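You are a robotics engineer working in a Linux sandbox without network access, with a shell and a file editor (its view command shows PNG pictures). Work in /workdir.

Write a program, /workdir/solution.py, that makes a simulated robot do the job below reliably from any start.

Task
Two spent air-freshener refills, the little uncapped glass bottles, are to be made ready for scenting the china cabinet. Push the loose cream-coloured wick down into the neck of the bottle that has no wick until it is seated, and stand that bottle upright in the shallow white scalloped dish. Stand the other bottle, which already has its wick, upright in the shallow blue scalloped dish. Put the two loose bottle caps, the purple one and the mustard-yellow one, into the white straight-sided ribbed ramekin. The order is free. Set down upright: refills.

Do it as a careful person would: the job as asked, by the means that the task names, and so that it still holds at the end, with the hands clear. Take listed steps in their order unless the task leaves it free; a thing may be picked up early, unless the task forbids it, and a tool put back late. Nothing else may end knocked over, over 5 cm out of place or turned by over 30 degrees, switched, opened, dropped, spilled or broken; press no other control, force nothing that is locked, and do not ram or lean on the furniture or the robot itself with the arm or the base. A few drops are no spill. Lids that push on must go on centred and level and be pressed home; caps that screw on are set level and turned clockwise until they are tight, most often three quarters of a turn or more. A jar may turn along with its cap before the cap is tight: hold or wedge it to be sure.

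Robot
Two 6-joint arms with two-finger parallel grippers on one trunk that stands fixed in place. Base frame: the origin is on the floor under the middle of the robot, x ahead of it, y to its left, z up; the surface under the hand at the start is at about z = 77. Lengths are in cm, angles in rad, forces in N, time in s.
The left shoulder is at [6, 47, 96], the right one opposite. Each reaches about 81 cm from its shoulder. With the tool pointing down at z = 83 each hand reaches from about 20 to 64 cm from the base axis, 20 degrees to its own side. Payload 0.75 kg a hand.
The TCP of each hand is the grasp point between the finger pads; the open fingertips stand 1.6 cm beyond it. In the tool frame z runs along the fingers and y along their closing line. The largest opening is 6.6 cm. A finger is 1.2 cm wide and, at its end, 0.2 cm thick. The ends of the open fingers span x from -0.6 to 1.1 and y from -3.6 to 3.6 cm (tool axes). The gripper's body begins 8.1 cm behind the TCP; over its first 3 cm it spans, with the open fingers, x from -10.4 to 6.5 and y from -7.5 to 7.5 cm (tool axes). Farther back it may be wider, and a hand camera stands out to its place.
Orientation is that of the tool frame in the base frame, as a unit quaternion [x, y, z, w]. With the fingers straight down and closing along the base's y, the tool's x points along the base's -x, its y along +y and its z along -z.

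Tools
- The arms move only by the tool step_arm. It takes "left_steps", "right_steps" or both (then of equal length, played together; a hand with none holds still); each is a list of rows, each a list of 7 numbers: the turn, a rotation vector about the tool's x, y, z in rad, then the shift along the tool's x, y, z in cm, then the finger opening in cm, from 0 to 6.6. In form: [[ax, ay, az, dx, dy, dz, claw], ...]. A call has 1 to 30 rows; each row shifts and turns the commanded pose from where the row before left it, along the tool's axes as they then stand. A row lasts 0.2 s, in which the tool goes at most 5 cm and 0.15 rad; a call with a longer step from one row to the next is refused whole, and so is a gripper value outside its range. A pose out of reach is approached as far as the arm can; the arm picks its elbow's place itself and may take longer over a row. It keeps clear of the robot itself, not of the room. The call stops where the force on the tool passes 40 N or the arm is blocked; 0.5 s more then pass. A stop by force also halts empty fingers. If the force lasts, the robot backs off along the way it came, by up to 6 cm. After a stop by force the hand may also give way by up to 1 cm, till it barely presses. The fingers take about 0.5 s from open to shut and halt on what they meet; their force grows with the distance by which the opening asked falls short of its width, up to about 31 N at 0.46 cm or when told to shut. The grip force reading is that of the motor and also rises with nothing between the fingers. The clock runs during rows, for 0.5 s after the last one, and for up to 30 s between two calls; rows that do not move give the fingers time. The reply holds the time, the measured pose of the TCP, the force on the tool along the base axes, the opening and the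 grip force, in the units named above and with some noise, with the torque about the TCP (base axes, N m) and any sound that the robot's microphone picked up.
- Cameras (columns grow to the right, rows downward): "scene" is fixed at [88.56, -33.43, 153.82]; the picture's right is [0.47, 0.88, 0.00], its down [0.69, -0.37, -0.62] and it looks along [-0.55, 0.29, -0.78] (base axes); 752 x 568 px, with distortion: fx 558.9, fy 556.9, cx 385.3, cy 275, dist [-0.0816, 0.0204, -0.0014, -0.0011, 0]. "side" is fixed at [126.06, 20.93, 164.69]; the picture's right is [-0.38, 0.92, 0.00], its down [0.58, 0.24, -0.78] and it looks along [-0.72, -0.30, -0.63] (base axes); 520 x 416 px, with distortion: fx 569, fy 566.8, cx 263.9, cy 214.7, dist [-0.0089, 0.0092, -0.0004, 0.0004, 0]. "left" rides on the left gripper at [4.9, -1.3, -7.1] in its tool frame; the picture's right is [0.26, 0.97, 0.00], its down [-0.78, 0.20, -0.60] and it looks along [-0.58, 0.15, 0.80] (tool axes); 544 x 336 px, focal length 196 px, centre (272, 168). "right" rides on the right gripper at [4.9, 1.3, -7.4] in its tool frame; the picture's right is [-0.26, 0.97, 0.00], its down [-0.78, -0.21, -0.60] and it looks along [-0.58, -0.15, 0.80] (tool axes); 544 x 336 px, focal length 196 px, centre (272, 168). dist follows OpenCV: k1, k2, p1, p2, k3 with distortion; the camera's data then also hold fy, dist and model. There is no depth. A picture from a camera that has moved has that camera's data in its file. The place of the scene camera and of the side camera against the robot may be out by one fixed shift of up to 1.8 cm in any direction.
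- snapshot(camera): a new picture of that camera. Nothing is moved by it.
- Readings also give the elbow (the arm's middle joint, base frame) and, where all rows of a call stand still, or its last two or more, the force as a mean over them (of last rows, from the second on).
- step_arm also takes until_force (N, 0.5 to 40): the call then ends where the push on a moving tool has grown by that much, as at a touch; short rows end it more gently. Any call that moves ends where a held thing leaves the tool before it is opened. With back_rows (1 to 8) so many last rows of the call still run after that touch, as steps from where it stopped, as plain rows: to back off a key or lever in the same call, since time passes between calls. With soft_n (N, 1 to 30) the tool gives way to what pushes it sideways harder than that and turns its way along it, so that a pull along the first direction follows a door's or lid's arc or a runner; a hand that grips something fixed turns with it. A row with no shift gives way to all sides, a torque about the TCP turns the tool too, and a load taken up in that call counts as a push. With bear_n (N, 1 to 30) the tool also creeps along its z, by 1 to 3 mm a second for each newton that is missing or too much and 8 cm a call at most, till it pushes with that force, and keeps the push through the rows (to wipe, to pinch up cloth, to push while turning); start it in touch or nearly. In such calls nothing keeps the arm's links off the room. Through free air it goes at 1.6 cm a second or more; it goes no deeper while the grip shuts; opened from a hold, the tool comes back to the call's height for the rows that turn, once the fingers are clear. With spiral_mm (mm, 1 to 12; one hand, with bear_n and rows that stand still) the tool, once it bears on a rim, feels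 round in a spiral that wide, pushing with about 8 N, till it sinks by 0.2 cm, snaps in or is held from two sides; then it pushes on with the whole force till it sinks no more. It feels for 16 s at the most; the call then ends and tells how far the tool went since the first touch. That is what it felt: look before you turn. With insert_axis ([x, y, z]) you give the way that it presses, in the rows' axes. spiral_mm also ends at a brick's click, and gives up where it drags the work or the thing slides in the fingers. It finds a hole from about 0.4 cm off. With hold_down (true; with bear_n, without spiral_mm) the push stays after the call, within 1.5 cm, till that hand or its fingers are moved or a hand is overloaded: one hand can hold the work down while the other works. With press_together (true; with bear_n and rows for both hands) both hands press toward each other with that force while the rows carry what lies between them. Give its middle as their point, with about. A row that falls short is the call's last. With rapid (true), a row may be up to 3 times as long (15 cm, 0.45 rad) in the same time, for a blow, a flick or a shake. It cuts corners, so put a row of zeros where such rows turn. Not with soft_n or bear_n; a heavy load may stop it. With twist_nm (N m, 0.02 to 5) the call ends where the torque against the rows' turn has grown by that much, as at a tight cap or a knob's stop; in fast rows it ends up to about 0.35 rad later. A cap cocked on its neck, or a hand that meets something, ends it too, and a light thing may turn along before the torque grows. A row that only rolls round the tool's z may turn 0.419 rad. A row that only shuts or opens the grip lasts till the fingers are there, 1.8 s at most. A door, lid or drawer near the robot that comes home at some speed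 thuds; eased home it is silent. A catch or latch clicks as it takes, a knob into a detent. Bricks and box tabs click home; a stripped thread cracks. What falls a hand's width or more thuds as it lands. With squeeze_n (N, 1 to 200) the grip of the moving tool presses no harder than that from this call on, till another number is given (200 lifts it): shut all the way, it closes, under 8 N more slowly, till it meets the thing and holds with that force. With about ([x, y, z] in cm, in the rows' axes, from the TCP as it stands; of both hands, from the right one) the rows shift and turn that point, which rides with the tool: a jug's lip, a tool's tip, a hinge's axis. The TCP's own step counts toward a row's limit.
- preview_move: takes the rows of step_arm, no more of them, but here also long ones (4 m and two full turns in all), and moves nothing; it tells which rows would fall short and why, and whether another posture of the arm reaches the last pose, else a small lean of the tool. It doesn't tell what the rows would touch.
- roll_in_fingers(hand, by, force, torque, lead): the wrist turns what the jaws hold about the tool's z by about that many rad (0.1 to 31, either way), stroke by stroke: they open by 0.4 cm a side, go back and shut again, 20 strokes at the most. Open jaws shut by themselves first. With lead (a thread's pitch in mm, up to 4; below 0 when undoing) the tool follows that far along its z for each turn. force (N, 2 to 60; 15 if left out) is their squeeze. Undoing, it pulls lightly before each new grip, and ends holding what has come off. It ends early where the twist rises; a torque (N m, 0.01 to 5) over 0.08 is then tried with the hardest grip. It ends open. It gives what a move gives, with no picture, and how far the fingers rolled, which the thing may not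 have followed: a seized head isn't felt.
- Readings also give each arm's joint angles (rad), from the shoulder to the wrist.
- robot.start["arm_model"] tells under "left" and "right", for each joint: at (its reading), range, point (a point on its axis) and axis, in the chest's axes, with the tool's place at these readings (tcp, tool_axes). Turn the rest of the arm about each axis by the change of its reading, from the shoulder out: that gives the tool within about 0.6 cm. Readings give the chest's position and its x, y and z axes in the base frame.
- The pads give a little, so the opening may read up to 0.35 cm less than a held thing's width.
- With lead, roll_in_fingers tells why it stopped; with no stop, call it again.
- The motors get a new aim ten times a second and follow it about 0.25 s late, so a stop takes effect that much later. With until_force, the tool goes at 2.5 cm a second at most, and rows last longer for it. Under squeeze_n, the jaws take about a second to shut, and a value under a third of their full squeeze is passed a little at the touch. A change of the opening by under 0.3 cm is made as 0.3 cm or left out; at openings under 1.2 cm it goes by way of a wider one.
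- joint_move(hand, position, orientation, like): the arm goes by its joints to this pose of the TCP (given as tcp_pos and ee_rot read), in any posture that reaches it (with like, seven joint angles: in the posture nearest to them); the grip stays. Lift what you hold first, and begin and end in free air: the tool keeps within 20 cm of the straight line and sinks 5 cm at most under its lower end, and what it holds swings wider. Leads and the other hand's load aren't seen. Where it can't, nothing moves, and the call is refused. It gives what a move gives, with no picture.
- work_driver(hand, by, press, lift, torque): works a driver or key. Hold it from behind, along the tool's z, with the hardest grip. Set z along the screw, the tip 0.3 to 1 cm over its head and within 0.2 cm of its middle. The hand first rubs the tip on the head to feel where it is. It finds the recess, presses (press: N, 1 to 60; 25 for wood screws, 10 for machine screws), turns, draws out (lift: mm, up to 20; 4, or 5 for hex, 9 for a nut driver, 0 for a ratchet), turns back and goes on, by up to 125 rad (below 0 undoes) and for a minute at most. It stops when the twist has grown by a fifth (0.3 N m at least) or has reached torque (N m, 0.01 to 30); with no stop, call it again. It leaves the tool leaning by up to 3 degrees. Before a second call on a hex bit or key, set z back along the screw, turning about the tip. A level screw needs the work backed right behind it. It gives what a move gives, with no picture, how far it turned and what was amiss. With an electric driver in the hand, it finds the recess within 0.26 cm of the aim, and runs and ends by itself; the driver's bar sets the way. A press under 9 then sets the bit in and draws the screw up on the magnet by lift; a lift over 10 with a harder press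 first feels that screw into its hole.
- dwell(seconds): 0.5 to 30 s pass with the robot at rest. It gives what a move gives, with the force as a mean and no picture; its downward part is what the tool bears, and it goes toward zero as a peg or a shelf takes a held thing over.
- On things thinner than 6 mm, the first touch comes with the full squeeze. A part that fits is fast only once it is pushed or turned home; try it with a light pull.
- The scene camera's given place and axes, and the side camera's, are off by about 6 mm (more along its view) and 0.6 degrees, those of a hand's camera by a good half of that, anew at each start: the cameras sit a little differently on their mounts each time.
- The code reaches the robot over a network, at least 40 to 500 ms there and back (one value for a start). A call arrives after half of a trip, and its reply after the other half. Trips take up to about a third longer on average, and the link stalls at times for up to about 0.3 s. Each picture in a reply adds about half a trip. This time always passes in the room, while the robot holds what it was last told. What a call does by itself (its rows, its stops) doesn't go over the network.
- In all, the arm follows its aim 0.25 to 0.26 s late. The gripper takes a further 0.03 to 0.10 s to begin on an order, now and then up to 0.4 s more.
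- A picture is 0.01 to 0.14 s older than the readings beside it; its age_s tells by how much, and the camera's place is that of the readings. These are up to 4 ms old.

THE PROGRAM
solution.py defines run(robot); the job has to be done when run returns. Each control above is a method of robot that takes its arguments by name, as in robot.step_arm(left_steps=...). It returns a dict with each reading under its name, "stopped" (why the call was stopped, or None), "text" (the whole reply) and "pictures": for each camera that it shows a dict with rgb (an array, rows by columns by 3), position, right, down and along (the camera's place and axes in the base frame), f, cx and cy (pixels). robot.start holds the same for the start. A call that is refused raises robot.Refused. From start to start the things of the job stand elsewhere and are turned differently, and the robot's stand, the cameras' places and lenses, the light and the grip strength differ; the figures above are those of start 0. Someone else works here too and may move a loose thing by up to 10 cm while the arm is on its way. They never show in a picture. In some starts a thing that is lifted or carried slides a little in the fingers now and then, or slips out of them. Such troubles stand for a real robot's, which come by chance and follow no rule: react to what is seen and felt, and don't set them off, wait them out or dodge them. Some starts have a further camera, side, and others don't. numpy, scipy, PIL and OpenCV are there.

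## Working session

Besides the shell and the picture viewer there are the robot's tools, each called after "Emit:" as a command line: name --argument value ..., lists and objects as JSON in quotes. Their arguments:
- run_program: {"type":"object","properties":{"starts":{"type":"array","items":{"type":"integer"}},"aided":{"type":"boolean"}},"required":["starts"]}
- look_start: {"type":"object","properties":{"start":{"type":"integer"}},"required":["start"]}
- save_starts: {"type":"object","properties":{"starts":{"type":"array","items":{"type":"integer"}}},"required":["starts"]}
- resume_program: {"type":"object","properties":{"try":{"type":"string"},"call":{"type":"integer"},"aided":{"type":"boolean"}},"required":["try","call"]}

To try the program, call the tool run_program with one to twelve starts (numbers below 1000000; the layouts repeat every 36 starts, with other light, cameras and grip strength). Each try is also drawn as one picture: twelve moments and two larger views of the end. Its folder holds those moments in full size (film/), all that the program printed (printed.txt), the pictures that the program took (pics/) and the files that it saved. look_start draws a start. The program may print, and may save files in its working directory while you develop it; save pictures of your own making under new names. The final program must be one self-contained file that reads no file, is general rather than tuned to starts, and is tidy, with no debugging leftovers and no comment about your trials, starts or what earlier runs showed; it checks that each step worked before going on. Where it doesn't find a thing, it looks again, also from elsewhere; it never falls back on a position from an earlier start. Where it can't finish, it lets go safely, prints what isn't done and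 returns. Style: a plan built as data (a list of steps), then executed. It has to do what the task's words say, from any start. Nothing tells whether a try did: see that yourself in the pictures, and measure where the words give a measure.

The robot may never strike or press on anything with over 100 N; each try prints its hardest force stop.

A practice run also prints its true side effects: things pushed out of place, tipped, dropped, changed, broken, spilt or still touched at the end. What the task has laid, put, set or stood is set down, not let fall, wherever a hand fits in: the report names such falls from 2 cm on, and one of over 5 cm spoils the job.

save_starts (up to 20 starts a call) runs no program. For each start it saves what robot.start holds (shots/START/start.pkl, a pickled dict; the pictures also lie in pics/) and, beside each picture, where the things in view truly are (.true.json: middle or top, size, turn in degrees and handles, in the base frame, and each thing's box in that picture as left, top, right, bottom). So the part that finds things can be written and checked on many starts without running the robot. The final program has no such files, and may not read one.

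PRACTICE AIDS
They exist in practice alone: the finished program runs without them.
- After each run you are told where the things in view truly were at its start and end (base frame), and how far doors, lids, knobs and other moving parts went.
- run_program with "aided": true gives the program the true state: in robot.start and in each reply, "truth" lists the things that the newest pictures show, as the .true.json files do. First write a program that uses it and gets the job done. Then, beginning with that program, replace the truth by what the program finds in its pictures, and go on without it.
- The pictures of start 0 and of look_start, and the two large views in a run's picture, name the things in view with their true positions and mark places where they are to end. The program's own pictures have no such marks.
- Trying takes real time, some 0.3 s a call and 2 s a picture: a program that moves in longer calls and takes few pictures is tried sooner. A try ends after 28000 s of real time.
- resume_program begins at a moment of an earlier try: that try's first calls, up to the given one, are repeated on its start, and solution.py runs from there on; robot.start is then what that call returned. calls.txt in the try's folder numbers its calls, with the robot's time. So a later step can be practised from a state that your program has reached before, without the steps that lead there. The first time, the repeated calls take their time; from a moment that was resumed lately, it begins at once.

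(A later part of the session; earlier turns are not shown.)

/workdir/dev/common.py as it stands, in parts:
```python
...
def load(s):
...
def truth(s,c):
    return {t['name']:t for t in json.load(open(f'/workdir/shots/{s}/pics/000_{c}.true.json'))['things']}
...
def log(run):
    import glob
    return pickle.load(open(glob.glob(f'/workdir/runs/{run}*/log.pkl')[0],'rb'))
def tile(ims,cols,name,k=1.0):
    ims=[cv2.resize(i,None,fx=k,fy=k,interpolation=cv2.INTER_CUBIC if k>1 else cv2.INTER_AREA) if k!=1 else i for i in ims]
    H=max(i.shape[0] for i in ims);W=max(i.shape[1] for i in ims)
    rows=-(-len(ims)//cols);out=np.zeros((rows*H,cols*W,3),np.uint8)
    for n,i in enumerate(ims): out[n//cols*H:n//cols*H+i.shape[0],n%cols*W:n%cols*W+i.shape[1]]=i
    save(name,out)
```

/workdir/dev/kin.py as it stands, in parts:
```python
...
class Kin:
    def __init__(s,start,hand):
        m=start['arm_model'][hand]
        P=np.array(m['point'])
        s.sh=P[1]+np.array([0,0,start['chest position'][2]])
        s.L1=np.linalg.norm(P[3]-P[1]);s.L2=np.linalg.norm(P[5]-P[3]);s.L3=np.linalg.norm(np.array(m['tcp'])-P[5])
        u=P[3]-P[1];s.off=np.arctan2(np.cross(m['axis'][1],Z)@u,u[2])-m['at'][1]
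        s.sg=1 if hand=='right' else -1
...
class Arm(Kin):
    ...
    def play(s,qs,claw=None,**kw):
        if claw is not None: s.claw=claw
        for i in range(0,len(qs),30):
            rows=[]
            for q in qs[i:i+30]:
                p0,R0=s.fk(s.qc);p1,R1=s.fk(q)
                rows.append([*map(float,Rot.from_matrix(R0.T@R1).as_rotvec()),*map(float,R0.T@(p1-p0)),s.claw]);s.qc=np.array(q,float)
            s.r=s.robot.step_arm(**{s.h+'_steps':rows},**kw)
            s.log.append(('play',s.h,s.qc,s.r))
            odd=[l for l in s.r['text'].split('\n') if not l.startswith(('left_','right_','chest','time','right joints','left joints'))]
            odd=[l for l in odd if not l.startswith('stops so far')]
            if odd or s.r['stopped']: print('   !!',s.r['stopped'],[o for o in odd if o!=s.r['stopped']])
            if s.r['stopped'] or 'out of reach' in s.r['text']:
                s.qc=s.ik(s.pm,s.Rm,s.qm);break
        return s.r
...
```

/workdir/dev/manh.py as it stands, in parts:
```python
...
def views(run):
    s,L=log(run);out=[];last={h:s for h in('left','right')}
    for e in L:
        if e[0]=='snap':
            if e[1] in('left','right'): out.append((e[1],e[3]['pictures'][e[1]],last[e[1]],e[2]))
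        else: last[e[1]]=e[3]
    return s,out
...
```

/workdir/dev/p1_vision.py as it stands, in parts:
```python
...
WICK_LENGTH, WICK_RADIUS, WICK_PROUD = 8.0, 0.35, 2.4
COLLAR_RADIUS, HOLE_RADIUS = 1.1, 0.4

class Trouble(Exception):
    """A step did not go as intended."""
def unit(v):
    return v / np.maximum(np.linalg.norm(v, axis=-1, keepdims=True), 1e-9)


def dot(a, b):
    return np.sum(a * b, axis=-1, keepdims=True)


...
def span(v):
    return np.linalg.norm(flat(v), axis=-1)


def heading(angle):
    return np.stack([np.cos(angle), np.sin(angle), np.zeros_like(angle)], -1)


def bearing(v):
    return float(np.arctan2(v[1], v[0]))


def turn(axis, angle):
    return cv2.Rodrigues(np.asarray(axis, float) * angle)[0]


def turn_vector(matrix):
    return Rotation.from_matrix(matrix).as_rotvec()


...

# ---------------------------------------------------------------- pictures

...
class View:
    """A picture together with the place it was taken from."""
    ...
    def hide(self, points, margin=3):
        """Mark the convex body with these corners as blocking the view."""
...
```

View /workdir/view/a.png

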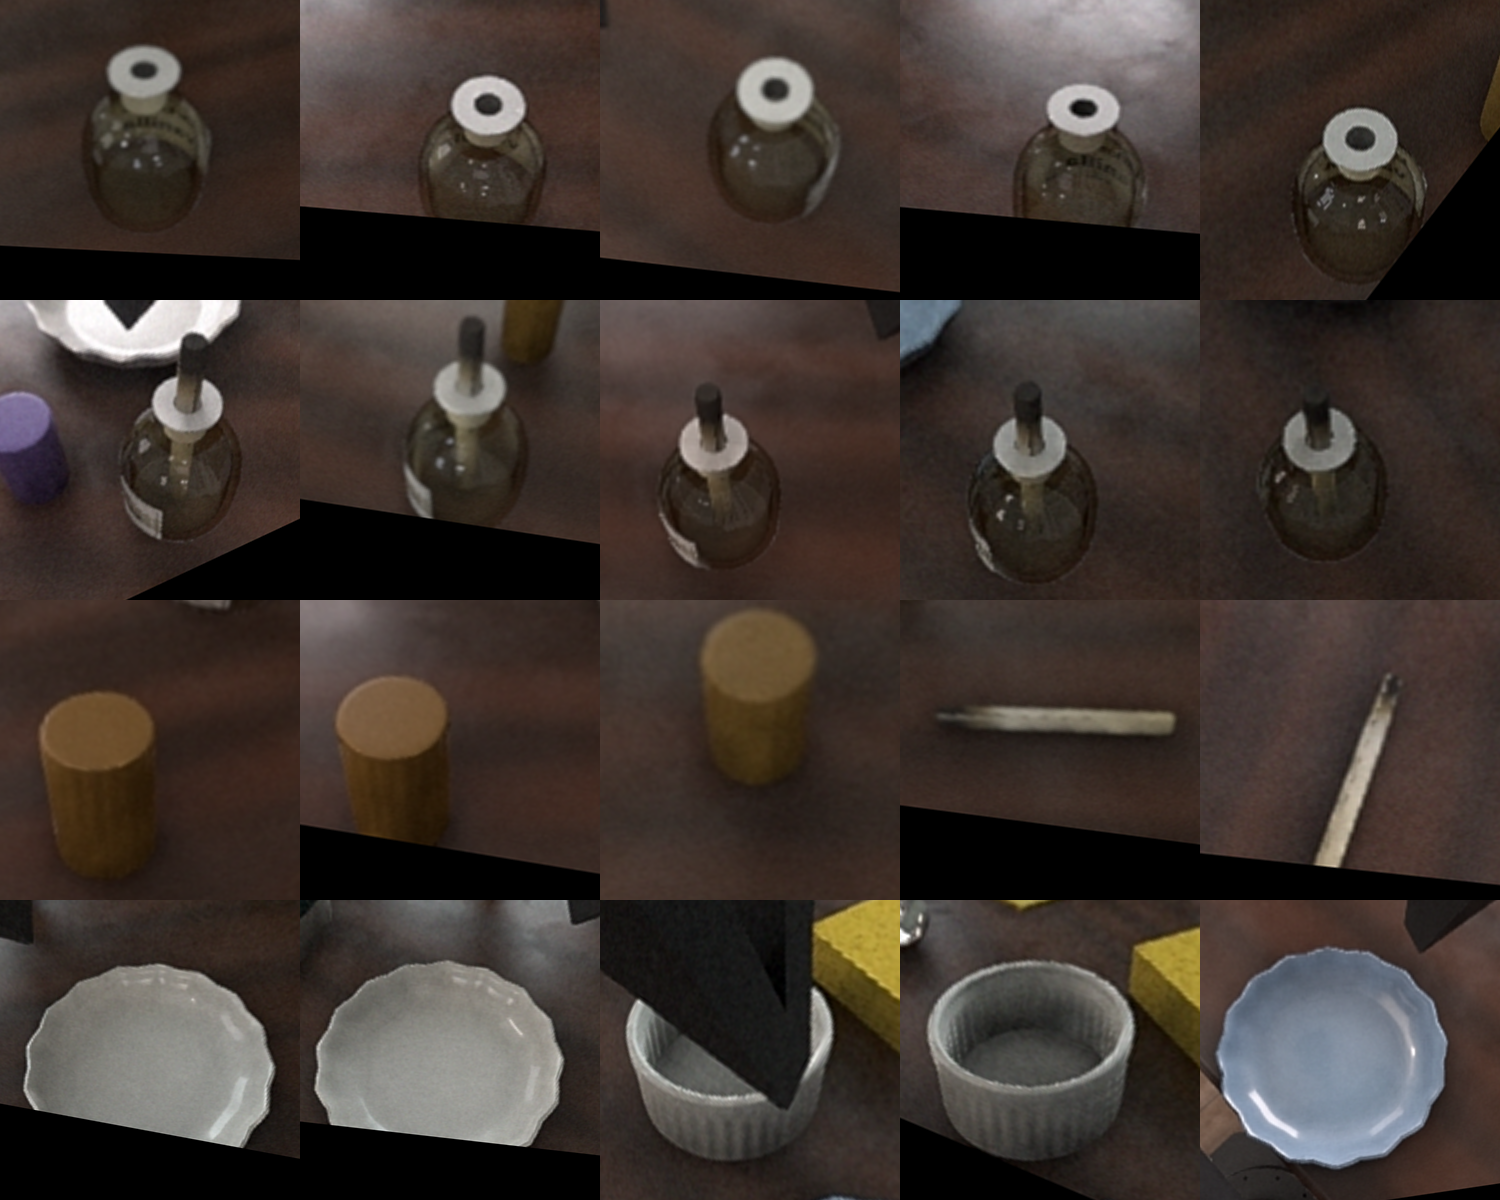

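View /workdir/start0/pics/000_right.png

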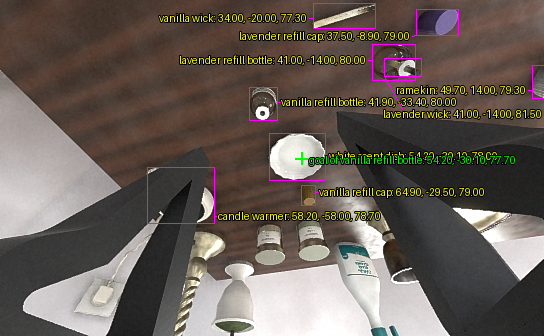

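```bash
cd /workdir/dev; cat > p2_arm.py <<'EOF'


# ---------------------------------------------------------------- the arms

def box(low, high):
    return np.array([[x, y, z] for x in (low[0], high[0]) for y in (low[1], high[1]) for z in (low[2], high[2])], float)


def finger(sign, opening):
    """The corners of one finger in tool axes."""
    sections = ((1.6, 0.6, 0.2), (-4.5, 2.7, 2.6), (-7.5, 1.5, 2.6))
    return np.array([[side * half, sign * (opening / 2 + out), z]
                     for z, half, thick in sections for side in (1, -1) for out in (0, thick)])


class Arm:
    """One arm, steered by its true joint angles: turret, shoulder, elbow, forearm, wrist pitch, wrist roll.

    The readings are off by fixed offsets, which calibration finds. The soft joints trail their
    command by an amount that depends on the way they last turned, and the command allows for that.
    """

    LOWEST = np.array([-2.9, -1.7, 0.5, -2.9, -1.7, -2.9])
    HIGHEST = np.array([2.9, 1.15, 2.95, 2.9, 2.05, 2.9])
    STRAIGHT_WRIST = 0.22

    def __init__(self, robot, side):
        self.robot, self.side, self.reading = robot, side, robot.start
        model = robot.start["arm_model"][side]
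        shoulder, elbow, wrist = np.array(model["point"])[[1, 3, 5]]
        self.shoulder = shoulder + Z * robot.start["chest position"][2]
        self.upper, self.fore, self.hand = (np.linalg.norm(link) for link in
                                            (elbow - shoulder, wrist - elbow, model["tcp"] - wrist))
        link = elbow - shoulder
        self.crook = np.arctan2(np.cross(model["axis"][1], Z) @ link, link[2]) - model["at"][1]
        self.sign = 1 if side == "right" else -1
        self.signs = np.array([self.sign, 1, 1, self.sign, 1, self.sign])
        self.offsets, self.mount, self.calibrated = np.zeros(6), np.zeros(6), False
        self.claw, self.held = OPEN, None
        self.resync()

    def resync(self):
        """Take the place where the arm stands as the one it was told."""
        self.command, self.goal = self.read_joints, self.joints
        self.trim, self.rising = np.zeros(6), np.ones(6, bool)

    @property
    def read_joints(self):
        return np.delete(self.reading[f"{self.side}_joint angles"], 2) * self.signs

    @property
    def joints(self):
        return self.read_joints + self.offsets

    @property
    def tcp(self):
        return self.pose(self.joints)[0]

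    @property
    def axes(self):
        return self.pose(self.joints)[1]

    @property
    def opening(self):
        return self.reading[f"{self.side}_opening"]

    @property
    def force(self):
        return np.array(self.reading[f"{self.side}_ft_force"])

    def pose(self, q):
        turret = turn(Z, q[0])
        forearm = turret @ turn(Y, q[1] + q[2])
        axes = forearm @ turn(Z, q[3]) @ turn(Y, q[4]) @ turn(Z, q[5])
        upper_arm = turret @ turn(Y, q[1] + self.crook)
        return self.shoulder + self.upper * upper_arm[:, 2] + self.fore * forearm[:, 2] + self.hand * axes[:, 2], axes

    def reach_wrist(self, wrist):
        """The first three joints for this place of the wrist, or for the nearest that it can take."""
        wrist = wrist - self.shoulder
        cosine = (wrist @ wrist - self.upper ** 2 - self.fore ** 2) / (2 * self.upper * self.fore)
        bend = np.clip(np.arccos(np.clip(cosine, -1, 1)), self.LOWEST[2] - self.crook, None)
        lean = np.arctan2(span(wrist), wrist[2]) - np.arctan2(self.fore * np.sin(bend),
                                                              self.upper + self.fore * np.cos(bend))
        return np.array([bearing(wrist), lean - self.crook, bend + self.crook])

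    def solve(self, tcp, axes, near=np.zeros(6)):
        """The joint angles for a pose, or None where it is out of reach."""
        q = self.reach_wrist(tcp - self.hand * axes[:, 2])
        rest = (turn(Z, q[0]) @ turn(Y, q[1] + q[2])).T @ axes
        forearm = near[3] + (bearing(rest[:, 2]) - near[3] + np.pi / 2) % np.pi - np.pi / 2
        rest = turn(Z, -forearm) @ rest
        pitch = np.arctan2(rest[0, 2], rest[2, 2])
        q = np.r_[q, forearm, pitch, bearing((turn(Y, -pitch) @ rest)[:, 0])]
        return q if np.all(q > self.LOWEST + 1e-6) and np.all(q < self.HIGHEST) else None

    def shifted(self, q, shift):
        tcp, axes = self.pose(q)
        return self.solve(tcp + shift, axes, q)

    def line(self, start, end, step=3.0, rise=0.0):
        """Joint angles that take the TCP along a straight line, raised by so much between its ends."""
        (here, _), (there, _) = self.pose(start), self.pose(end)
        count = int(max(1, np.ceil(np.linalg.norm(there - here) / step), np.ceil(np.linalg.norm(end - start) / 0.1)))
        path = []
        for share in np.arange(1, count + 1) / count:
            q = start + (end - start) * share
            pitch = q[[1, 2, 4]].sum()
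            for _ in range(8):
                q[:3] = self.reach_wrist(here + (there - here) * share + Z * rise - self.hand * self.pose(q)[1][:, 2])
                q[4] = pitch - q[1] - q[2]
            path.append(q)
        return path

    def lag(self, q):
        """By how much each joint trails its command, given the way it last turned."""
        tcp, axes = self.pose(q)
        radius = (span(tcp - self.shoulder) + span(tcp - self.hand * axes[:, 2] - self.shoulder)) / 2
        beyond_elbow = radius - self.upper * np.sin(q[1] + self.crook)
        return np.where(self.rising, [-2.2, 0.11 * radius, -1.5, -4, -3, -4.5],
                        [2.2, 0.85 * radius, 0.4 * beyond_elbow, 4, 7, 4.5]) / 1000

    def command_for(self, q, trim=0.0):
        change = q - self.goal + trim
        self.rising = np.where(abs(change) > 5e-4, change > 0, self.rising)
        self.goal, self.trim = q, self.trim + trim
        return q + self.trim - self.offsets - self.lag(q)

    def rows_to(self, command):
        (here, old), (there, new) = self.pose(self.command), self.pose(command)
        rotation, shift = turn_vector(old.T @ new), old.T @ (there - here)
        if np.linalg.norm(rotation) > 0.145 or np.linalg.norm(shift) > 4.8:
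            return self.rows_to((self.command + command) / 2) + self.rows_to(command)
        self.command = command
        return [[*rotation.tolist(), *shift.tolist(), float(self.claw)]]

    def send(self, rows, **options):
        for first in range(0, len(rows), 30):
            self.reading = self.robot.step_arm(**{f"{self.side}_steps": rows[first:first + 30]}, **options)
            if self.reading["stopped"] or "out of reach" in self.reading["text"]:
                self.resync()
                raise Trouble(f"the {self.side} arm was stopped: {self.reading['stopped'] or 'out of reach'}")

    def hop(self, command):
        tcp, axes = self.pose(command)
        self.reading = self.robot.joint_move(
            hand=self.side, position=tcp.tolist(), orientation=Rotation.from_matrix(axes).as_quat().tolist(),
            like=np.insert(command * self.signs, 2, 0).tolist())
        self.command = command
        if self.reading["stopped"]:
            self.resync()
            raise Trouble(f"the {self.side} arm was stopped: {self.reading['stopped']}")

    def follow(self, path, **options):
        """Go along a path. Rows cannot lead through a straight wrist, so the arm goes by its joints there."""
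        commands = [self.command_for(q) for q in path]
        rows, previous = [], self.command
        for index, command in enumerate(commands):
            if min(abs(command[4]), abs(previous[4])) > self.STRAIGHT_WRIST and command[4] * previous[4] > 0 \
                    and abs(previous[4] - self.command[4]) < 1e-9:
                rows += self.rows_to(command)
            elif index == len(commands) - 1 or abs(command[4]) > self.STRAIGHT_WRIST \
                    or np.linalg.norm(self.pose(command)[0] - self.pose(self.command)[0]) > 5:
                self.send(rows, **options)
                rows = []
                self.hop(command)
            previous = command
        self.send(rows, **options)

    def go(self, q, step=3.0, **options):
        self.follow(self.line(self.goal, q, step), **options)

    def shift(self, shift, step=1.0, **options):
        q = self.shifted(self.goal, shift)
        if q is None:
            raise Trouble(f"the {self.side} arm cannot reach")
        self.go(q, step, **options)

    def settle(self, tolerance=0.12):
        """Take out what is left between the readings and the goal."""
        for _ in range(3):
            if np.linalg.norm(self.tcp - self.pose(self.goal)[0]) < tolerance or abs(self.command[4]) < self.STRAIGHT_WRIST:
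                return
            self.send(self.rows_to(self.command_for(self.goal, np.clip(self.goal - self.joints, -0.01, 0.01))))

    def rest(self, seconds=0.5):
        self.reading = self.robot.dwell(seconds=seconds)

    def grip(self, opening, **options):
        self.claw = opening
        self.send(self.rows_to(self.command) * 2, **options)

    def snap(self):
        """A picture of the hand's camera, with the joint readings and the opening that go with it."""
        picture = self.robot.snapshot(camera=self.side)["pictures"][self.side]
        view = View(picture)
        tcp, axes = self.pose(self.read_joints)
        view.joints, view.on_hand = self.read_joints, (axes.T @ (view.position - tcp), axes.T @ view.axes)
        self.place(view)
        tcp, axes = self.pose(self.joints)
        for sign in (1, -1):
            view.hide(tcp + finger(sign, self.opening) @ axes.T, margin=6)
        return view

    def camera_pose(self, view, offsets, mount):
        tcp, axes = self.pose(view.joints + offsets)
        return tcp + axes @ (view.on_hand[0] + mount[:3]), axes @ turn(mount[3:], 1.0) @ view.on_hand[1]

    def place(self, view):
        view.position, view.axes = self.camera_pose(view, self.offsets, self.mount)

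    def calibrate(self, views):
        """Find the joint offsets and the camera's seat under which the pictures agree with each other."""
        marks = [landmarks(view) for view in views]
        pairs = [(i, j, *same_landmarks(marks[i], marks[j])) for i in range(len(views)) for j in range(i)]
        pairs = [pair for pair in pairs if len(pair[2]) >= 6]
        if sum(len(pair[2]) for pair in pairs) < 100:
            raise Trouble(f"the {self.side} camera shows too little to calibrate the arm")
        doubt = np.r_[np.radians([0.5, 0.5, 0.5, 4, 4, 4]), [0.3] * 3, np.radians([0.35] * 3)]

        def misfit(x, pixels):
            poses = [self.camera_pose(view, x[:6], x[6:]) for view in views]
            errors = []
            for i, j, rays_i, rays_j in pairs:
                a, b, base = rays_i @ poses[i][1].T, rays_j @ poses[j][1].T, poses[i][0] - poses[j][0]
                normal_a, normal_b = np.cross(base, a), np.cross(base, b)
                errors.append(dot(normal_a, b) / np.sqrt(dot(normal_a, normal_a) + dot(normal_b, normal_b)))
            errors = np.concatenate(errors).ravel() * views[0].focal[0] / pixels
            return np.r_[np.sign(errors) * np.sqrt(np.log1p(errors ** 2)), x / doubt]

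        x = np.zeros(12)
        for pixels in (8, 3, 1, 0.5):
            x = least_squares(misfit, x, x_scale=doubt, args=(pixels,)).x
        self.goal = self.goal + x[:6] - self.offsets
        self.offsets, self.mount, self.calibrated = x[:6], x[6:], True
        for view in views:
            self.place(view)


def landmarks(view):
    """Distinctive spots of a picture: their rays in the camera's axes, and their descriptors."""
    grey = (255 * np.sqrt(view.rgb.mean(-1) / 255)).astype(np.uint8)
    spots, looks = cv2.SIFT_create(contrastThreshold=0.02, enable_precise_upscale=True).detectAndCompute(grey, 1 - view.hidden)
    if len(spots) < 2:
        return np.zeros((2, 3)), np.zeros((2, 128))
    pixels = np.array([spot.pt for spot in spots])
    rays = unit(np.c_[(pixels - view.centre) / view.focal, np.ones(len(pixels))])
    return rays, np.sqrt(looks / looks.sum(1, keepdims=True))


def same_landmarks(first, second):
    """The rays to the spots that two pictures share, leaving out those that ride with the camera."""
    alike = first[1] @ second[1].T
    partner = alike.argmax(1)
    gaps = np.sqrt(np.maximum(2 - 2 * np.sort(alike, 1)[:, -2:], 0))
    keep = (gaps[:, 1] < 0.78 * gaps[:, 0]) & (alike.argmax(0)[partner] == np.arange(len(alike)))
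    keep &= np.linalg.norm(first[0] - second[0][partner], axis=1) > 0.02
    return first[0][keep], second[0][partner[keep]]


def hand_axes(down, facing, tilt):
    """Tool axes that lean from one direction toward another, with the camera on the trailing side."""
    z = down * np.cos(tilt) + facing * np.sin(tilt)
    x = down * np.sin(tilt) - facing * np.cos(tilt)
    return np.stack([x, np.cross(z, x), z], 1)
EOF
sed -i 's/^COLLAR_RADIUS, HOLE_RADIUS = 1.1, 0.4/COLLAR_RADIUS, HOLE_RADIUS = 1.1, 0.4\nOPEN = 6.6/' p1_vision.py
cat > rec.py <<'EOF'


# ---- development only: record every call
import pickle as _pickle, traceback as _tb
np.set_printoptions(suppress=True, precision=2, linewidth=200)
class _Rec:
    def __init__(s, robot):
        s._r = robot; s.start = robot.start; s.Refused = robot.Refused; s.log = []; s.truth = {}
        s._t(robot.start)
    def _t(s, r):
        for t in r.get('truth') or []: s.truth[t['name']] = t
    def __getattr__(s, n):
        def f(**kw):
            try: r = getattr(s._r, n)(**kw)
            except s._r.Refused as e:
                s.log.append((n, kw, str(e))); raise
            s.log.append((n, kw, r)); s._t(r); return r
        return f
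_run = run
def run(robot):
    r = _Rec(robot)
    try: _run(r)
    except Exception: print(_tb.format_exc()[-900:])
    finally:
        if not getattr(robot, 'replay', False): _pickle.dump((r.start, r.log), open('log.pkl', 'wb'))
EOF
cat > build.sh <<'EOF'
#!/bin/bash
cd /workdir/dev; cat "$@" > ../solution.py; python -m py_compile ../solution.py && wc -l ../solution.py
EOF
chmod +x build.sh
cat > e1.py <<'EOF'


def posture(arm, point, swing, tilt, roll=0.0):
    point = np.array(point, float)
    return arm.solve(point, hand_axes(-Z, heading(bearing(point - arm.shoulder) + swing), tilt) @ turn(Z, roll))

VANTAGE = {"right": [(32, -30, 100, 0, 0.0, 0), (30, -12, 100, -0.8, 0.1, 0), (34, 0, 98, -1.2, 0.35, 0), (46, -2, 97, -0.3, 0.3, 0),
                     (50, -18, 97, -0.9, 0.0, 0), (50, -30, 96, 0.0, 0.3, 0), (44, -38, 97, 0.9, 0.3, 0), (34, -36, 95, 0.1, 1.25, 0), (34,-24,96,-0.2,1.2,0.5),(36,-24,98,0.7,-0.2,0)],
           "left": [(32, 14, 100, 0, 0.0, 0), (30, 0, 100, 0.8, 0.1, 0), (34, -8, 98, 1.0, 0.35, 0), (46, 2, 97, 0.3, 0.3, 0),
                    (46, 14, 97, -0.7, 0.3, 0), (34, 20, 95, -0.1, 1.25, 0), (36, 12, 98, -0.7, -0.2, 0)]}

def run(robot):
    arms = {s: Arm(robot, s) for s in ("left", "right")}
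    park = {s: posture(a, (30, -47 * a.sign, 105), 0, 0.1) for s, a in arms.items()}
    arms['left'].hop(arms['left'].command_for(park['left']))
    for s in ('right', 'left'):
        arm = arms[s]; views = []
        for x, y, z, *angles in VANTAGE[s]:
            q = posture(arm, (x, y, z), *angles)
            if q is None: print('none', x, y); continue
            arm.hop(arm.command_for(q)); arm.rest()
            views.append(arm.snap())
        arm.calibrate(views)
        print(s, np.degrees(arm.offsets), arm.mount[:3], np.degrees(arm.mount[3:]), arm.reading['time'])
        arm.go(park[s])
    robot.snapshot(camera='scene')
EOF
./build.sh p1_vision.py p2_arm.py e1.py rec.py
python - <<'EOF'
import sys;sys.path.insert(0,'/workdir')
from solution import *
from common import load
class R: start=load(1)[0]
for s in('right','left'):
    a=Arm(R,s);print(a.tcp,R.start[s+'_tcp_pos'])
    for x,y,z,*an in VANTAGE[s]: print(posture(a,(x,y,z),*an))
EOF
```

```text
618 ../solution.py
[ 39.13 -45.54 111.01] [39.11, -45.59, 111.04]
[ 0.58 -0.14  1.93  0.    1.35  0.  ]
[ 1.    0.19  1.54 -0.08  1.35  0.85]
[ 1.16  0.64  0.93 -0.34  1.49  1.33]
[ 0.88  0.74  0.76 -0.1   1.35  0.34]
[0.58 0.64 0.91 0.   1.59 0.9 ]
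[0.37 0.23 1.64 0.   0.97 0.  ]
[ 0.1   0.04  1.85  0.29  1.1  -1.14]
[ 0.21 -0.38  2.92 -0.41 -0.68  0.24]
[ 0.89 -0.21  2.67  0.69 -0.61  0.06]
[ 0.72  0.2   1.6  -0.12  1.51 -0.62]
[ 35.2    3.29 100.35] [35.26, 3.31, 100.34]
[-0.9   0.22  1.49  0.    1.44 -0.  ]
[-1.13  0.58  0.92  0.07  1.57 -0.83]
None
[-0.88  0.74  0.76  0.1   1.35 -0.34]
[-0.61  0.43  1.3  -0.22  1.2   0.84]
[-0.67 -0.08  2.64  0.29 -0.68 -0.17]
[-0.91  0.49  1.16  0.12  1.66  0.65]
```

```bash
cd /workdir/dev; sed -i 's/(34, -8, 98, 1.0, 0.35, 0)/(32, -2, 97, 1.0, 0.4, 0)/' e1.py; ./build.sh p1_vision.py p2_arm.py e1.py rec.py
```

```text
618 ../solution.py
```

Emit:
run_program --starts '[1,2,3,4,5,6,20,25]' --aided true

```text
start 1: the program ran to its end; ended at 69 s after 55 calls; force stops 0; side effects: none; picture: runs/007_start1/film.png
truly, at the start (base frame, cm): vanilla refill bottle middle [55.1, -33.1, 80.0], turned -179.0 degrees; white scent dish middle [63.4, -20.2, 78.0], turned -74.0 degrees; lavender refill bottle middle [41.0, -14.0, 80.0], turned 180.0 degrees; blue scent dish middle [25.4, 0.9, 78.0], turned -109.0 degrees; lavender refill cap middle [26.6, -15.6, 79.0], turned -134.0 degrees; ramekin middle [52.9, 6.2, 79.3], turned -88.0 degrees; vanilla refill cap middle [45.2, -25.8, 79.0], turned 161.0 degrees; lavender wick middle [41.0, -14.0, 81.5], turned 180.0 degrees; vanilla wick middle [34.0, -20.0, 77.3], turned 180.0 degrees; polish lid middle [65.0, -4.0, 80.3], turned -90.0 degrees; polishing sponge middle [63.5, 10.0, 78.6]; warmer switch middle [51.5, -58.1, 79.3], turned to -12.0 degrees (shut -12.0, open 12.0); silver polish tub middle [65.0, -4.0, 78.8], turned -90.0 degrees; serving spoon middle [51.0, 37.0, 78.1], turned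 -92.0 degrees; candle warmer middle [58.2, -58.0, 78.7], turned 180.0 degrees; buffet lamp middle [74.6, -61.9, 113.0], turned 180.0 degrees
truly, at the end (base frame, cm): vanilla refill bottle middle [55.1, -33.1, 80.0], turned -179.0 degrees; white scent dish middle [63.4, -20.2, 78.0], turned -74.0 degrees; lavender refill bottle middle [41.0, -14.0, 80.0], turned 180.0 degrees; blue scent dish middle [25.4, 0.9, 78.0], turned -109.0 degrees; lavender refill cap middle [26.6, -15.6, 79.0], turned -134.0 degrees; ramekin middle [52.9, 6.2, 79.3], turned -88.0 degrees; vanilla refill cap middle [45.2, -25.8, 79.0], turned 161.0 degrees; warmer switch middle [51.5, -58.1, 79.3], turned to -12.0 degrees (shut -12.0, open 12.0); serving spoon middle [51.0, 37.0, 78.1], turned -92.0 degrees; vanilla wick middle [34.0, -20.0, 77.3], turned 180.0 degrees; candle warmer middle [58.2, -58.0, 78.7], turned 180.0 degrees; lavender wick middle [41.0, -14.0, 81.5], turned 180.0 degrees
truly, parts that move: warmer switch turns from -12 (shut) to 12 (open) degrees: -12 at the start, -12 to -12 on the way, -12 at the end
right [ 0.   -0.2   0.25  4.52 -1.99  1.56] [ 0.38  0.06 -0.09] [0.21 0.05 0.02] 34.5
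left [-0.    0.13 -0.32  4.73 -1.4  -0.17] [ 0.45  0.29 -0.38] [-0.04  0.13 -0.05] 63.1

start 2: the program ran to its end; ended at 73 s after 55 calls; force stops 0; side effects: none; picture: runs/007_start2/film.png
truly, at the start (base frame, cm): vanilla refill bottle middle [42.0, -37.8, 80.0], turned 91.0 degrees; white scent dish middle [56.9, -11.4, 78.0], turned -92.0 degrees; lavender refill bottle middle [46.0, -14.0, 80.0], turned 180.0 degrees; blue scent dish middle [37.5, 0.2, 78.0], turned -173.0 degrees; lavender refill cap middle [46.5, -8.3, 79.0], turned 48.0 degrees; ramekin middle [57.1, 8.2, 79.3], turned 83.0 degrees; vanilla refill cap middle [66.8, -24.7, 79.0], turned -156.0 degrees; vanilla wick middle [39.0, -20.0, 77.3], turned 180.0 degrees; lavender wick middle [46.0, -14.0, 81.5], turned 180.0 degrees; warmer switch middle [56.5, -58.1, 79.3], turned to -12.0 degrees (shut -12.0, open 12.0); candle warmer middle [63.2, -58.0, 78.7], turned 180.0 degrees
truly, at the end (base frame, cm): vanilla refill bottle middle [42.0, -37.8, 80.0], turned 91.0 degrees; white scent dish middle [56.9, -11.4, 78.0], turned -92.0 degrees; lavender refill bottle middle [46.0, -14.0, 80.0], turned 180.0 degrees; blue scent dish middle [37.5, 0.2, 78.0], turned -173.0 degrees; lavender refill cap middle [46.5, -8.3, 79.0], turned 48.0 degrees; ramekin middle [57.1, 8.2, 79.3], turned 83.0 degrees; vanilla refill cap middle [66.8, -24.7, 79.0], turned -156.0 degrees; warmer switch middle [56.5, -58.1, 79.3], turned to -12.0 degrees (shut -12.0, open 12.0); vanilla wick middle [39.0, -20.0, 77.3], turned 180.0 degrees; serving spoon middle [56.0, 37.0, 78.1], turned -92.0 degrees; lavender wick middle [46.0, -14.0, 81.5], turned 180.0 degrees; candle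 warmer middle [63.2, -58.0, 78.7], turned 180.0 degrees
truly, parts that move: warmer switch turns from -12 (shut) to 12 (open) degrees: -12 at the start, -12 to -12 on the way, -12 at the end
right [-0.   -0.39  0.23 -3.3  -0.69 -4.88] [ 0.2  -0.26 -0.67] [ 0.12 -0.15 -0.  ] 35.9
left [-0.   -0.07  0.01  3.42  1.64 -1.14] [-0.04 -0.11 -0.19] [0.08 0.06 0.  ] 66.7

start 3: the program ran to its end; ended at 74 s after 55 calls; force stops 0; side effects: none; picture: runs/007_start3/film.png
truly, at the start (base frame, cm): vanilla refill bottle middle [42.4, -33.9, 80.0], turned 52.0 degrees; white scent dish middle [62.8, -24.2, 78.0], turned -84.0 degrees; lavender refill bottle middle [41.0, -14.0, 80.0], turned 180.0 degrees; blue scent dish middle [27.2, 9.8, 78.0], turned -44.0 degrees; lavender refill cap middle [22.5, -11.2, 79.0], turned -172.0 degrees; ramekin middle [43.3, 10.1, 79.3], turned -155.0 degrees; vanilla refill cap middle [49.3, -14.1, 79.0], turned 60.0 degrees; lavender wick middle [41.0, -14.0, 81.5], turned 180.0 degrees; warmer switch middle [51.5, -58.1, 79.3], turned to -12.0 degrees (shut -12.0, open 12.0); vanilla wick middle [34.0, -20.0, 77.3], turned 180.0 degrees; candle warmer middle [58.2, -58.0, 78.7], turned 180.0 degrees; polishing sponge middle [63.5, 10.0, 78.6]; polish lid middle [65.0, -4.0, 80.3], turned -90.0 degrees; silver polish tub middle [65.0, -4.0, 78.8], turned -90.0 degrees; serving spoon middle [51.0, 37.0, 78.1], turned -92.0 degrees; buffet lamp middle [74.6, -61.9, 113.0], turned 180.0 degrees
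truly, at the end (base frame, cm): vanilla refill bottle middle [42.4, -33.9, 80.0], turned 52.0 degrees; white scent dish middle [62.8, -24.2, 78.0], turned -84.0 degrees; lavender refill bottle middle [41.0, -14.0, 80.0], turned 180.0 degrees; blue scent dish middle [27.2, 9.8, 78.0], turned -44.0 degrees; lavender refill cap middle [22.5, -11.2, 79.0], turned -172.0 degrees; ramekin middle [43.3, 10.1, 79.3], turned -155.0 degrees; vanilla refill cap middle [49.3, -14.1, 79.0], turned 60.0 degrees; warmer switch middle [51.5, -58.1, 79.3], turned to -12.0 degrees (shut -12.0, open 12.0); serving spoon middle [51.0, 37.0, 78.1], turned -92.0 degrees; vanilla wick middle [34.0, -20.0, 77.3], turned 180.0 degrees; candle warmer middle [58.2, -58.0, 78.7], turned 180.0 degrees; lavender wick middle [41.0, -14.0, 81.5], turned 180.0 degrees
truly, parts that move: warmer switch turns from -12 (shut) to 12 (open) degrees: -12 at the start, -12 to -12 on the way, -12 at the end
right [-0.   -0.73  0.11 -0.68 -2.62  2.7 ] [-0.09  0.3   0.08] [-0.03 -0.45 -0.02] 37.1
left [-0.   -0.03  0.03  1.58 -0.1  -0.1 ] [-0.26 -0.31 -0.14] [ 0.08 -0.15  0.04] 68.0

start 4: the program ran to its end; ended at 75 s after 55 calls; force stops 0; side effects: none; picture: runs/007_start4/film.png
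truly, at the start (base frame, cm): vanilla refill bottle middle [48.8, -20.0, 80.0], turned 97.0 degrees; white scent dish middle [60.5, -16.8, 78.0], turned 0.0 degrees; lavender refill bottle middle [46.0, -14.0, 80.0], turned -180.0 degrees; blue scent dish middle [38.8, 10.4, 78.0], turned -28.0 degrees; lavender refill cap middle [34.8, -15.5, 79.0], turned 131.0 degrees; ramekin middle [55.9, 7.4, 79.3], turned -109.0 degrees; vanilla refill cap middle [63.6, -38.3, 79.0], turned -92.0 degrees; vanilla wick middle [39.0, -20.0, 77.3], turned -180.0 degrees; lavender wick middle [46.0, -14.0, 81.5], turned -180.0 degrees
truly, at the end (base frame, cm): vanilla refill bottle middle [48.8, -20.0, 80.0], turned 97.0 degrees; white scent dish middle [60.5, -16.8, 78.0], turned 0.0 degrees; lavender refill bottle middle [46.0, -14.0, 80.0], turned -180.0 degrees; blue scent dish middle [38.8, 10.4, 78.0], turned -28.0 degrees; lavender refill cap middle [34.8, -15.5, 79.0], turned 131.0 degrees; ramekin middle [55.9, 7.4, 79.3], turned -109.0 degrees; vanilla refill cap middle [63.6, -38.3, 79.0], turned -92.0 degrees; vanilla wick middle [39.0, -20.0, 77.3], turned -180.0 degrees; warmer switch middle [56.5, -58.1, 79.3], turned to -12.0 degrees (shut -12.0, open 12.0); serving spoon middle [56.0, 37.0, 78.1], turned -92.0 degrees; lavender wick middle [46.0, -14.0, 81.5], turned -180.0 degrees
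truly, parts that move: warmer switch turns from -12 (shut) to 12 (open) degrees: -12 at the start, -12 to -12 on the way, -12 at the end
right [-0.   -0.05  0.19 -4.39 -1.6  -0.12] [0.31 0.24 0.09] [ 0.03 -0.11 -0.03] 37.4
left [0.   0.18 0.06 2.15 1.1  0.21] [ 0.24 -0.23 -0.43] [0.02 0.17 0.02] 69.1

start 5: the program ran to its end; ended at 81 s after 55 calls; force stops 0; side effects: none; picture: runs/007_start5/film.png
truly, at the start (base frame, cm): vanilla refill bottle middle [31.6, -38.6, 80.0], turned 120.0 degrees; white scent dish middle [63.5, -18.0, 78.0], turned 29.0 degrees; lavender refill bottle middle [41.0, -14.0, 80.0], turned 180.0 degrees; blue scent dish middle [29.6, 12.4, 78.0], turned -118.0 degrees; lavender refill cap middle [22.8, -18.1, 79.0], turned 52.0 degrees; ramekin middle [40.6, -1.4, 79.3], turned -10.0 degrees; vanilla refill cap middle [49.3, -31.7, 79.0], turned 112.0 degrees; serving spoon middle [51.0, 37.0, 78.1], turned -92.0 degrees; warmer switch middle [51.5, -58.1, 79.3], turned to -12.0 degrees (shut -12.0, open 12.0); vanilla wick middle [34.0, -20.0, 77.3], turned 180.0 degrees; lavender wick middle [41.0, -14.0, 81.5], turned 180.0 degrees; yellow polishing cloth middle [68.9, 37.0, 77.3], its own corners [[78.9, 49.1, 77.4], [57.7, 47.3, 77.4], [59.6, 26.0, 77.3], [80.6, 27.8, 77.4]], 100% lying open; white linen napkin middle [63.8, 69.9, 77.1], its own corners [[81.7, 86.9, 77.3], [49.1, 87.3, 77.1], [47.3, 54.7, 77.1], [80.0, 54.3, 77.1]], 100% lying open; candle warmer middle [58.2, -58.0, 78.7], turned 180.0 degrees
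truly, at the end (base frame, cm): vanilla refill bottle middle [31.6, -38.6, 80.0], turned 120.0 degrees; white scent dish middle [63.5, -18.0, 78.0], turned 29.0 degrees; lavender refill bottle middle [41.0, -14.0, 80.0], turned 180.0 degrees; blue scent dish middle [29.6, 12.4, 78.0], turned -118.0 degrees; lavender refill cap middle [22.8, -18.1, 79.0], turned 52.0 degrees; ramekin middle [40.6, -1.4, 79.3], turned -10.0 degrees; vanilla refill cap middle [49.3, -31.7, 79.0], turned 112.0 degrees; warmer switch middle [51.5, -58.1, 79.3], turned to -12.0 degrees (shut -12.0, open 12.0); serving spoon middle [51.0, 37.0, 78.1], turned -92.0 degrees; vanilla wick middle [34.0, -20.0, 77.3], turned 180.0 degrees; candle warmer middle [58.2, -58.0, 78.7], turned 180.0 degrees; lavender wick middle [41.0, -14.0, 81.5], turned 180.0 degrees
truly, parts that move: warmer switch turns from -12 (shut) to 12 (open) degrees: -12 at the start, -12 to -12 on the way, -12 at the end
right [ 0.   -0.21 -0.04  3.41 -1.82  2.18] [ 0.16  0.42 -0.62] [-0.18 -0.22 -0.03] 40.2
left [ 0.    0.05  0.3   0.17  1.51 -1.76] [-0.39 -0.08  0.08] [ 0.07 -0.35  0.01] 74.0

start 6: the program ran to its end; ended at 79 s after 55 calls; force stops 0; side effects: none; picture: runs/007_start6/film.png
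truly, at the start (base frame, cm): vanilla refill bottle middle [39.6, -32.5, 80.0], turned 61.0 degrees; white scent dish middle [70.7, -18.5, 78.0], turned -70.0 degrees; lavender refill bottle middle [46.0, -14.0, 80.0], turned 180.0 degrees; blue scent dish middle [37.7, 9.4, 78.0], turned 9.0 degrees; lavender refill cap middle [31.0, -20.1, 79.0], turned -42.0 degrees; ramekin middle [55.7, 3.1, 79.3], turned -129.0 degrees; vanilla refill cap middle [50.9, -27.8, 79.0], turned 7.0 degrees; lavender wick middle [46.0, -14.0, 81.5], turned 180.0 degrees; vanilla wick middle [39.0, -20.0, 77.3], turned 180.0 degrees
truly, at the end (base frame, cm): vanilla refill bottle middle [39.6, -32.5, 80.0], turned 61.0 degrees; white scent dish middle [70.7, -18.5, 78.0], turned -70.0 degrees; lavender refill bottle middle [46.0, -14.0, 80.0], turned 180.0 degrees; blue scent dish middle [37.7, 9.4, 78.0], turned 9.0 degrees; lavender refill cap middle [31.0, -20.1, 79.0], turned -42.0 degrees; ramekin middle [55.7, 3.1, 79.3], turned -129.0 degrees; vanilla refill cap middle [50.9, -27.8, 79.0], turned 7.0 degrees; warmer switch middle [56.5, -58.1, 79.3], turned to -12.0 degrees (shut -12.0, open 12.0); vanilla wick middle [39.0, -20.0, 77.3], turned 180.0 degrees; serving spoon middle [56.0, 37.0, 78.1], turned -92.0 degrees; lavender wick middle [46.0, -14.0, 81.5], turned 180.0 degrees; candle warmer middle [63.2, -58.0, 78.7], turned 180.0 degrees
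truly, parts that move: warmer switch turns from -12 (shut) to 12 (open) degrees: -12 at the start, -12 to -12 on the way, -12 at the end
right [ 0.   -0.78  0.03  1.12  1.73  1.04] [ 0.15  0.2  -0.53] [-0.01 -0.33 -0.01] 39.9
left [ 0.   -0.03 -0.53 -0.88 -0.31 -0.36] [ 0.63 -0.04 -0.66] [-0.38  0.13 -0.02] 72.6

start 20: the program ran to its end; ended at 68 s after 55 calls; force stops 0; side effects: none; picture: runs/007_start20/film.png
truly, at the start (base frame, cm): vanilla refill bottle middle [53.6, -31.8, 80.0], turned -171.0 degrees; white scent dish middle [58.3, -16.6, 78.0], turned 176.0 degrees; lavender refill bottle middle [41.0, -14.0, 80.0], turned -180.0 degrees; blue scent dish middle [32.7, 11.3, 78.0], turned 137.0 degrees; lavender refill cap middle [27.7, -20.7, 79.0], turned -146.0 degrees; ramekin middle [51.6, 5.0, 79.3], turned 149.0 degrees; vanilla refill cap middle [44.2, -32.6, 79.0], turned -2.0 degrees; lavender wick middle [41.0, -14.0, 81.5], turned -180.0 degrees; vanilla wick middle [34.0, -20.0, 77.3], turned -180.0 degrees; polish lid middle [65.0, -4.0, 80.3], turned -90.0 degrees; polishing sponge middle [63.5, 10.0, 78.6]; silver polish tub middle [65.0, -4.0, 78.8], turned -90.0 degrees; warmer switch middle [51.5, -58.1, 79.3], turned to -12.0 degrees (shut -12.0, open 12.0); serving spoon middle [51.0, 37.0, 78.1], turned -92.0 degrees; candle warmer middle [58.2, -58.0, 78.7], turned 180.0 degrees
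truly, at the end (base frame, cm): vanilla refill bottle middle [53.6, -31.8, 80.0], turned -171.0 degrees; white scent dish middle [58.3, -16.6, 78.0], turned 176.0 degrees; lavender refill bottle middle [41.0, -14.0, 80.0], turned -180.0 degrees; blue scent dish middle [32.7, 11.3, 78.0], turned 137.0 degrees; lavender refill cap middle [27.7, -20.7, 79.0], turned -146.0 degrees; ramekin middle [51.6, 5.0, 79.3], turned 149.0 degrees; vanilla refill cap middle [44.2, -32.6, 79.0], turned -2.0 degrees; warmer switch middle [51.5, -58.1, 79.3], turned to -12.0 degrees (shut -12.0, open 12.0); serving spoon middle [51.0, 37.0, 78.1], turned -92.0 degrees; vanilla wick middle [34.0, -20.0, 77.3], turned -180.0 degrees; candle warmer middle [58.2, -58.0, 78.7], turned 180.0 degrees; lavender wick middle [41.0, -14.0, 81.5], turned -180.0 degrees
truly, parts that move: warmer switch turns from -12 (shut) to 12 (open) degrees: -12 at the start, -12 to -12 on the way, -12 at the end
right [-0.    0.2   0.19  2.78 -1.42  4.9 ] [-0.24  0.01  0.25] [-0.13 -0.01  0.03] 33.9
left [ 0.    0.17 -0.42  1.22 -1.55  2.63] [ 0.21 -0.06 -0.21] [0.29 0.01 0.02] 62.0

start 25: the program ran to its end; ended at 79 s after 55 calls; force stops 0; side effects: none; picture: runs/007_start25/film.png
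truly, at the start (base frame, cm): vanilla refill bottle middle [50.1, -40.3, 80.0], turned -38.0 degrees; white scent dish middle [50.6, -16.9, 78.0], turned 172.0 degrees; lavender refill bottle middle [41.0, -19.0, 80.0], turned 180.0 degrees; blue scent dish middle [33.8, -5.5, 78.0], turned -176.0 degrees; lavender refill cap middle [24.3, -18.2, 79.0], turned -139.0 degrees; ramekin middle [49.9, -4.1, 79.3], turned 164.0 degrees; vanilla refill cap middle [50.9, -27.9, 79.0], turned 16.0 degrees; lavender wick middle [41.0, -19.0, 81.5], turned 180.0 degrees; vanilla wick middle [34.0, -25.0, 77.3], turned 180.0 degrees; polish lid middle [65.0, -9.0, 80.3], turned -90.0 degrees; polishing sponge middle [63.5, 5.0, 78.6]; silver polish tub middle [65.0, -9.0, 78.8], turned -90.0 degrees; warmer switch middle [51.5, -63.1, 79.3], turned to -12.0 degrees (shut -12.0, open 12.0); serving spoon middle [51.0, 32.0, 78.1], turned -92.0 degrees
truly, at the end (base frame, cm): vanilla refill bottle middle [50.1, -40.3, 80.0], turned -38.0 degrees; white scent dish middle [50.6, -16.9, 78.0], turned 172.0 degrees; lavender refill bottle middle [41.0, -19.0, 80.0], turned 180.0 degrees; blue scent dish middle [33.8, -5.5, 78.0], turned -176.0 degrees; lavender refill cap middle [24.3, -18.2, 79.0], turned -139.0 degrees; ramekin middle [49.9, -4.1, 79.3], turned 164.0 degrees; vanilla refill cap middle [50.9, -27.9, 79.0], turned 16.0 degrees; vanilla wick middle [34.0, -25.0, 77.3], turned 180.0 degrees; warmer switch middle [51.5, -63.1, 79.3], turned to -12.0 degrees (shut -12.0, open 12.0); lavender wick middle [41.0, -19.0, 81.5], turned 180.0 degrees; serving spoon middle [51.0, 32.0, 78.1], turned -92.0 degrees; candle warmer middle [58.2, -63.0, 78.7], turned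 180.0 degrees
truly, parts that move: warmer switch turns from -12 (shut) to 12 (open) degrees: -12 at the start, -12 to -12 on the way, -12 at the end
right [ 0.   -0.19  0.75  4.58 -0.65 -3.47] [ 0.21 -0.2   0.09] [0.  0.2 0. ] 39.7
left [-0.    0.14  0.26  2.23  0.12  5.69] [-0.03  0.1  -0.41] [0.04 0.03 0.03] 72.0
```

```bash
cd /workdir/dev; cat > replay.py <<'EOF'
import pickle,glob,sys,numpy as np
sys.path.insert(0,'/workdir')
from common import save,tile
np.set_printoptions(suppress=True,precision=2,linewidth=200)
def getlog(run): return pickle.load(open(glob.glob(f'/workdir/runs/{run}/log.pkl')[0],'rb'))
class End(BaseException): pass
class Replay:
    replay=True
    class Refused(Exception): pass
    def __init__(s,run):
        s.start,s.log=getlog(run);s.i=0;s.truth={t['name']:t for t in s.start.get('truth',[])}
    def __getattr__(s,n):
        def f(**kw):
            if s.i>=len(s.log) or s.log[s.i][0]!=n: raise End(f'call {s.i}: {n}')
            r=s.log[s.i][2];s.i+=1
            if isinstance(r,str): raise s.Refused(r)
            for t in r.get('truth') or []: s.truth[t['name']]=t
            return r
        return f
def allviews(run,S,ncal={'right':10,'left':7}):
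    """calibrated hand views of a run: list of (call index, side, view)"""
    R=Replay(run);A={h:S.Arm(R,h) for h in('left','right')};V=[]
    for i,(n,kw,r) in enumerate(R.log):
        if isinstance(r,str): continue
        if n=='snapshot':
            if kw['camera'] in A:
                R.i=i;a=A[kw['camera']];V.append((i,kw['camera'],a.snap()));V[-1][2].reading=a.reading
                vs=[v for _,h,v in V if h==a.side]
                if len(vs)==ncal[a.side]: a.calibrate(vs)
        else:
            for a in A.values(): a.reading=r
    for n,kw,r in R.log[::-1]:
        if not isinstance(r,str):
            for t in r.get('truth') or []: R.truth[t['name']]=t
    for t in R.start.get('truth',[]): R.truth[t['name']]=t
    return A,V,R
def u8(v): return np.clip(v.rgb,0,255).astype(np.uint8)
EOF
cat > t1.py <<'EOF'
from replay import *
import solution as S,cv2,time
for s in (1,2,3,4,5,6,20,25):
    t=time.time();A,V,R=allviews(f'007_start{s}',S);print(time.time()-t)
    pickle.dump(([(h,v) for _,h,v in V],R.truth),open(f'sv_{s}.pkl','wb'))
    if s==5:
        ims=[]
        for _,h,v in V[:12]:
            im=u8(v).copy();c,_=cv2.findContours(v.hidden,cv2.RETR_LIST,cv2.CHAIN_APPROX_NONE);cv2.drawContours(im,c,-1,(0,255,0),1);ims.append(im)
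        tile(ims,3,'a.png')
EOF
python t1.py
```

```text
Traceback (most recent call last):
  File "/workdir/dev/t1.py", line 4, in <module>
    t=time.time();A,V,R=allviews(f'007_start{s}',S);print(time.time()-t)
                        ~~~~~~~~^^^^^^^^^^^^^^^^^^^
  File "/workdir/dev/replay.py", line 22, in allviews
    R=Replay(run);A={h:S.Arm(R,h) for h in('left','right')};V=[]
  File "/workdir/dev/replay.py", line 11, in __init__
    s.start,s.log=getlog(run);s.i=0;s.truth={t['name']:t for t in s.start.get('truth',[])}
                  ~~~~~~^^^^^
  File "/workdir/dev/replay.py", line 5, in getlog
    def getlog(run): return pickle.load(open(glob.glob(f'/workdir/runs/{run}/log.pkl')[0],'rb'))
                                             ~~~~~~~~~~~~~~~~~~~~~~~~~~~~~~~~~~~~~~~~~^^^
IndexError: list index out of range
```

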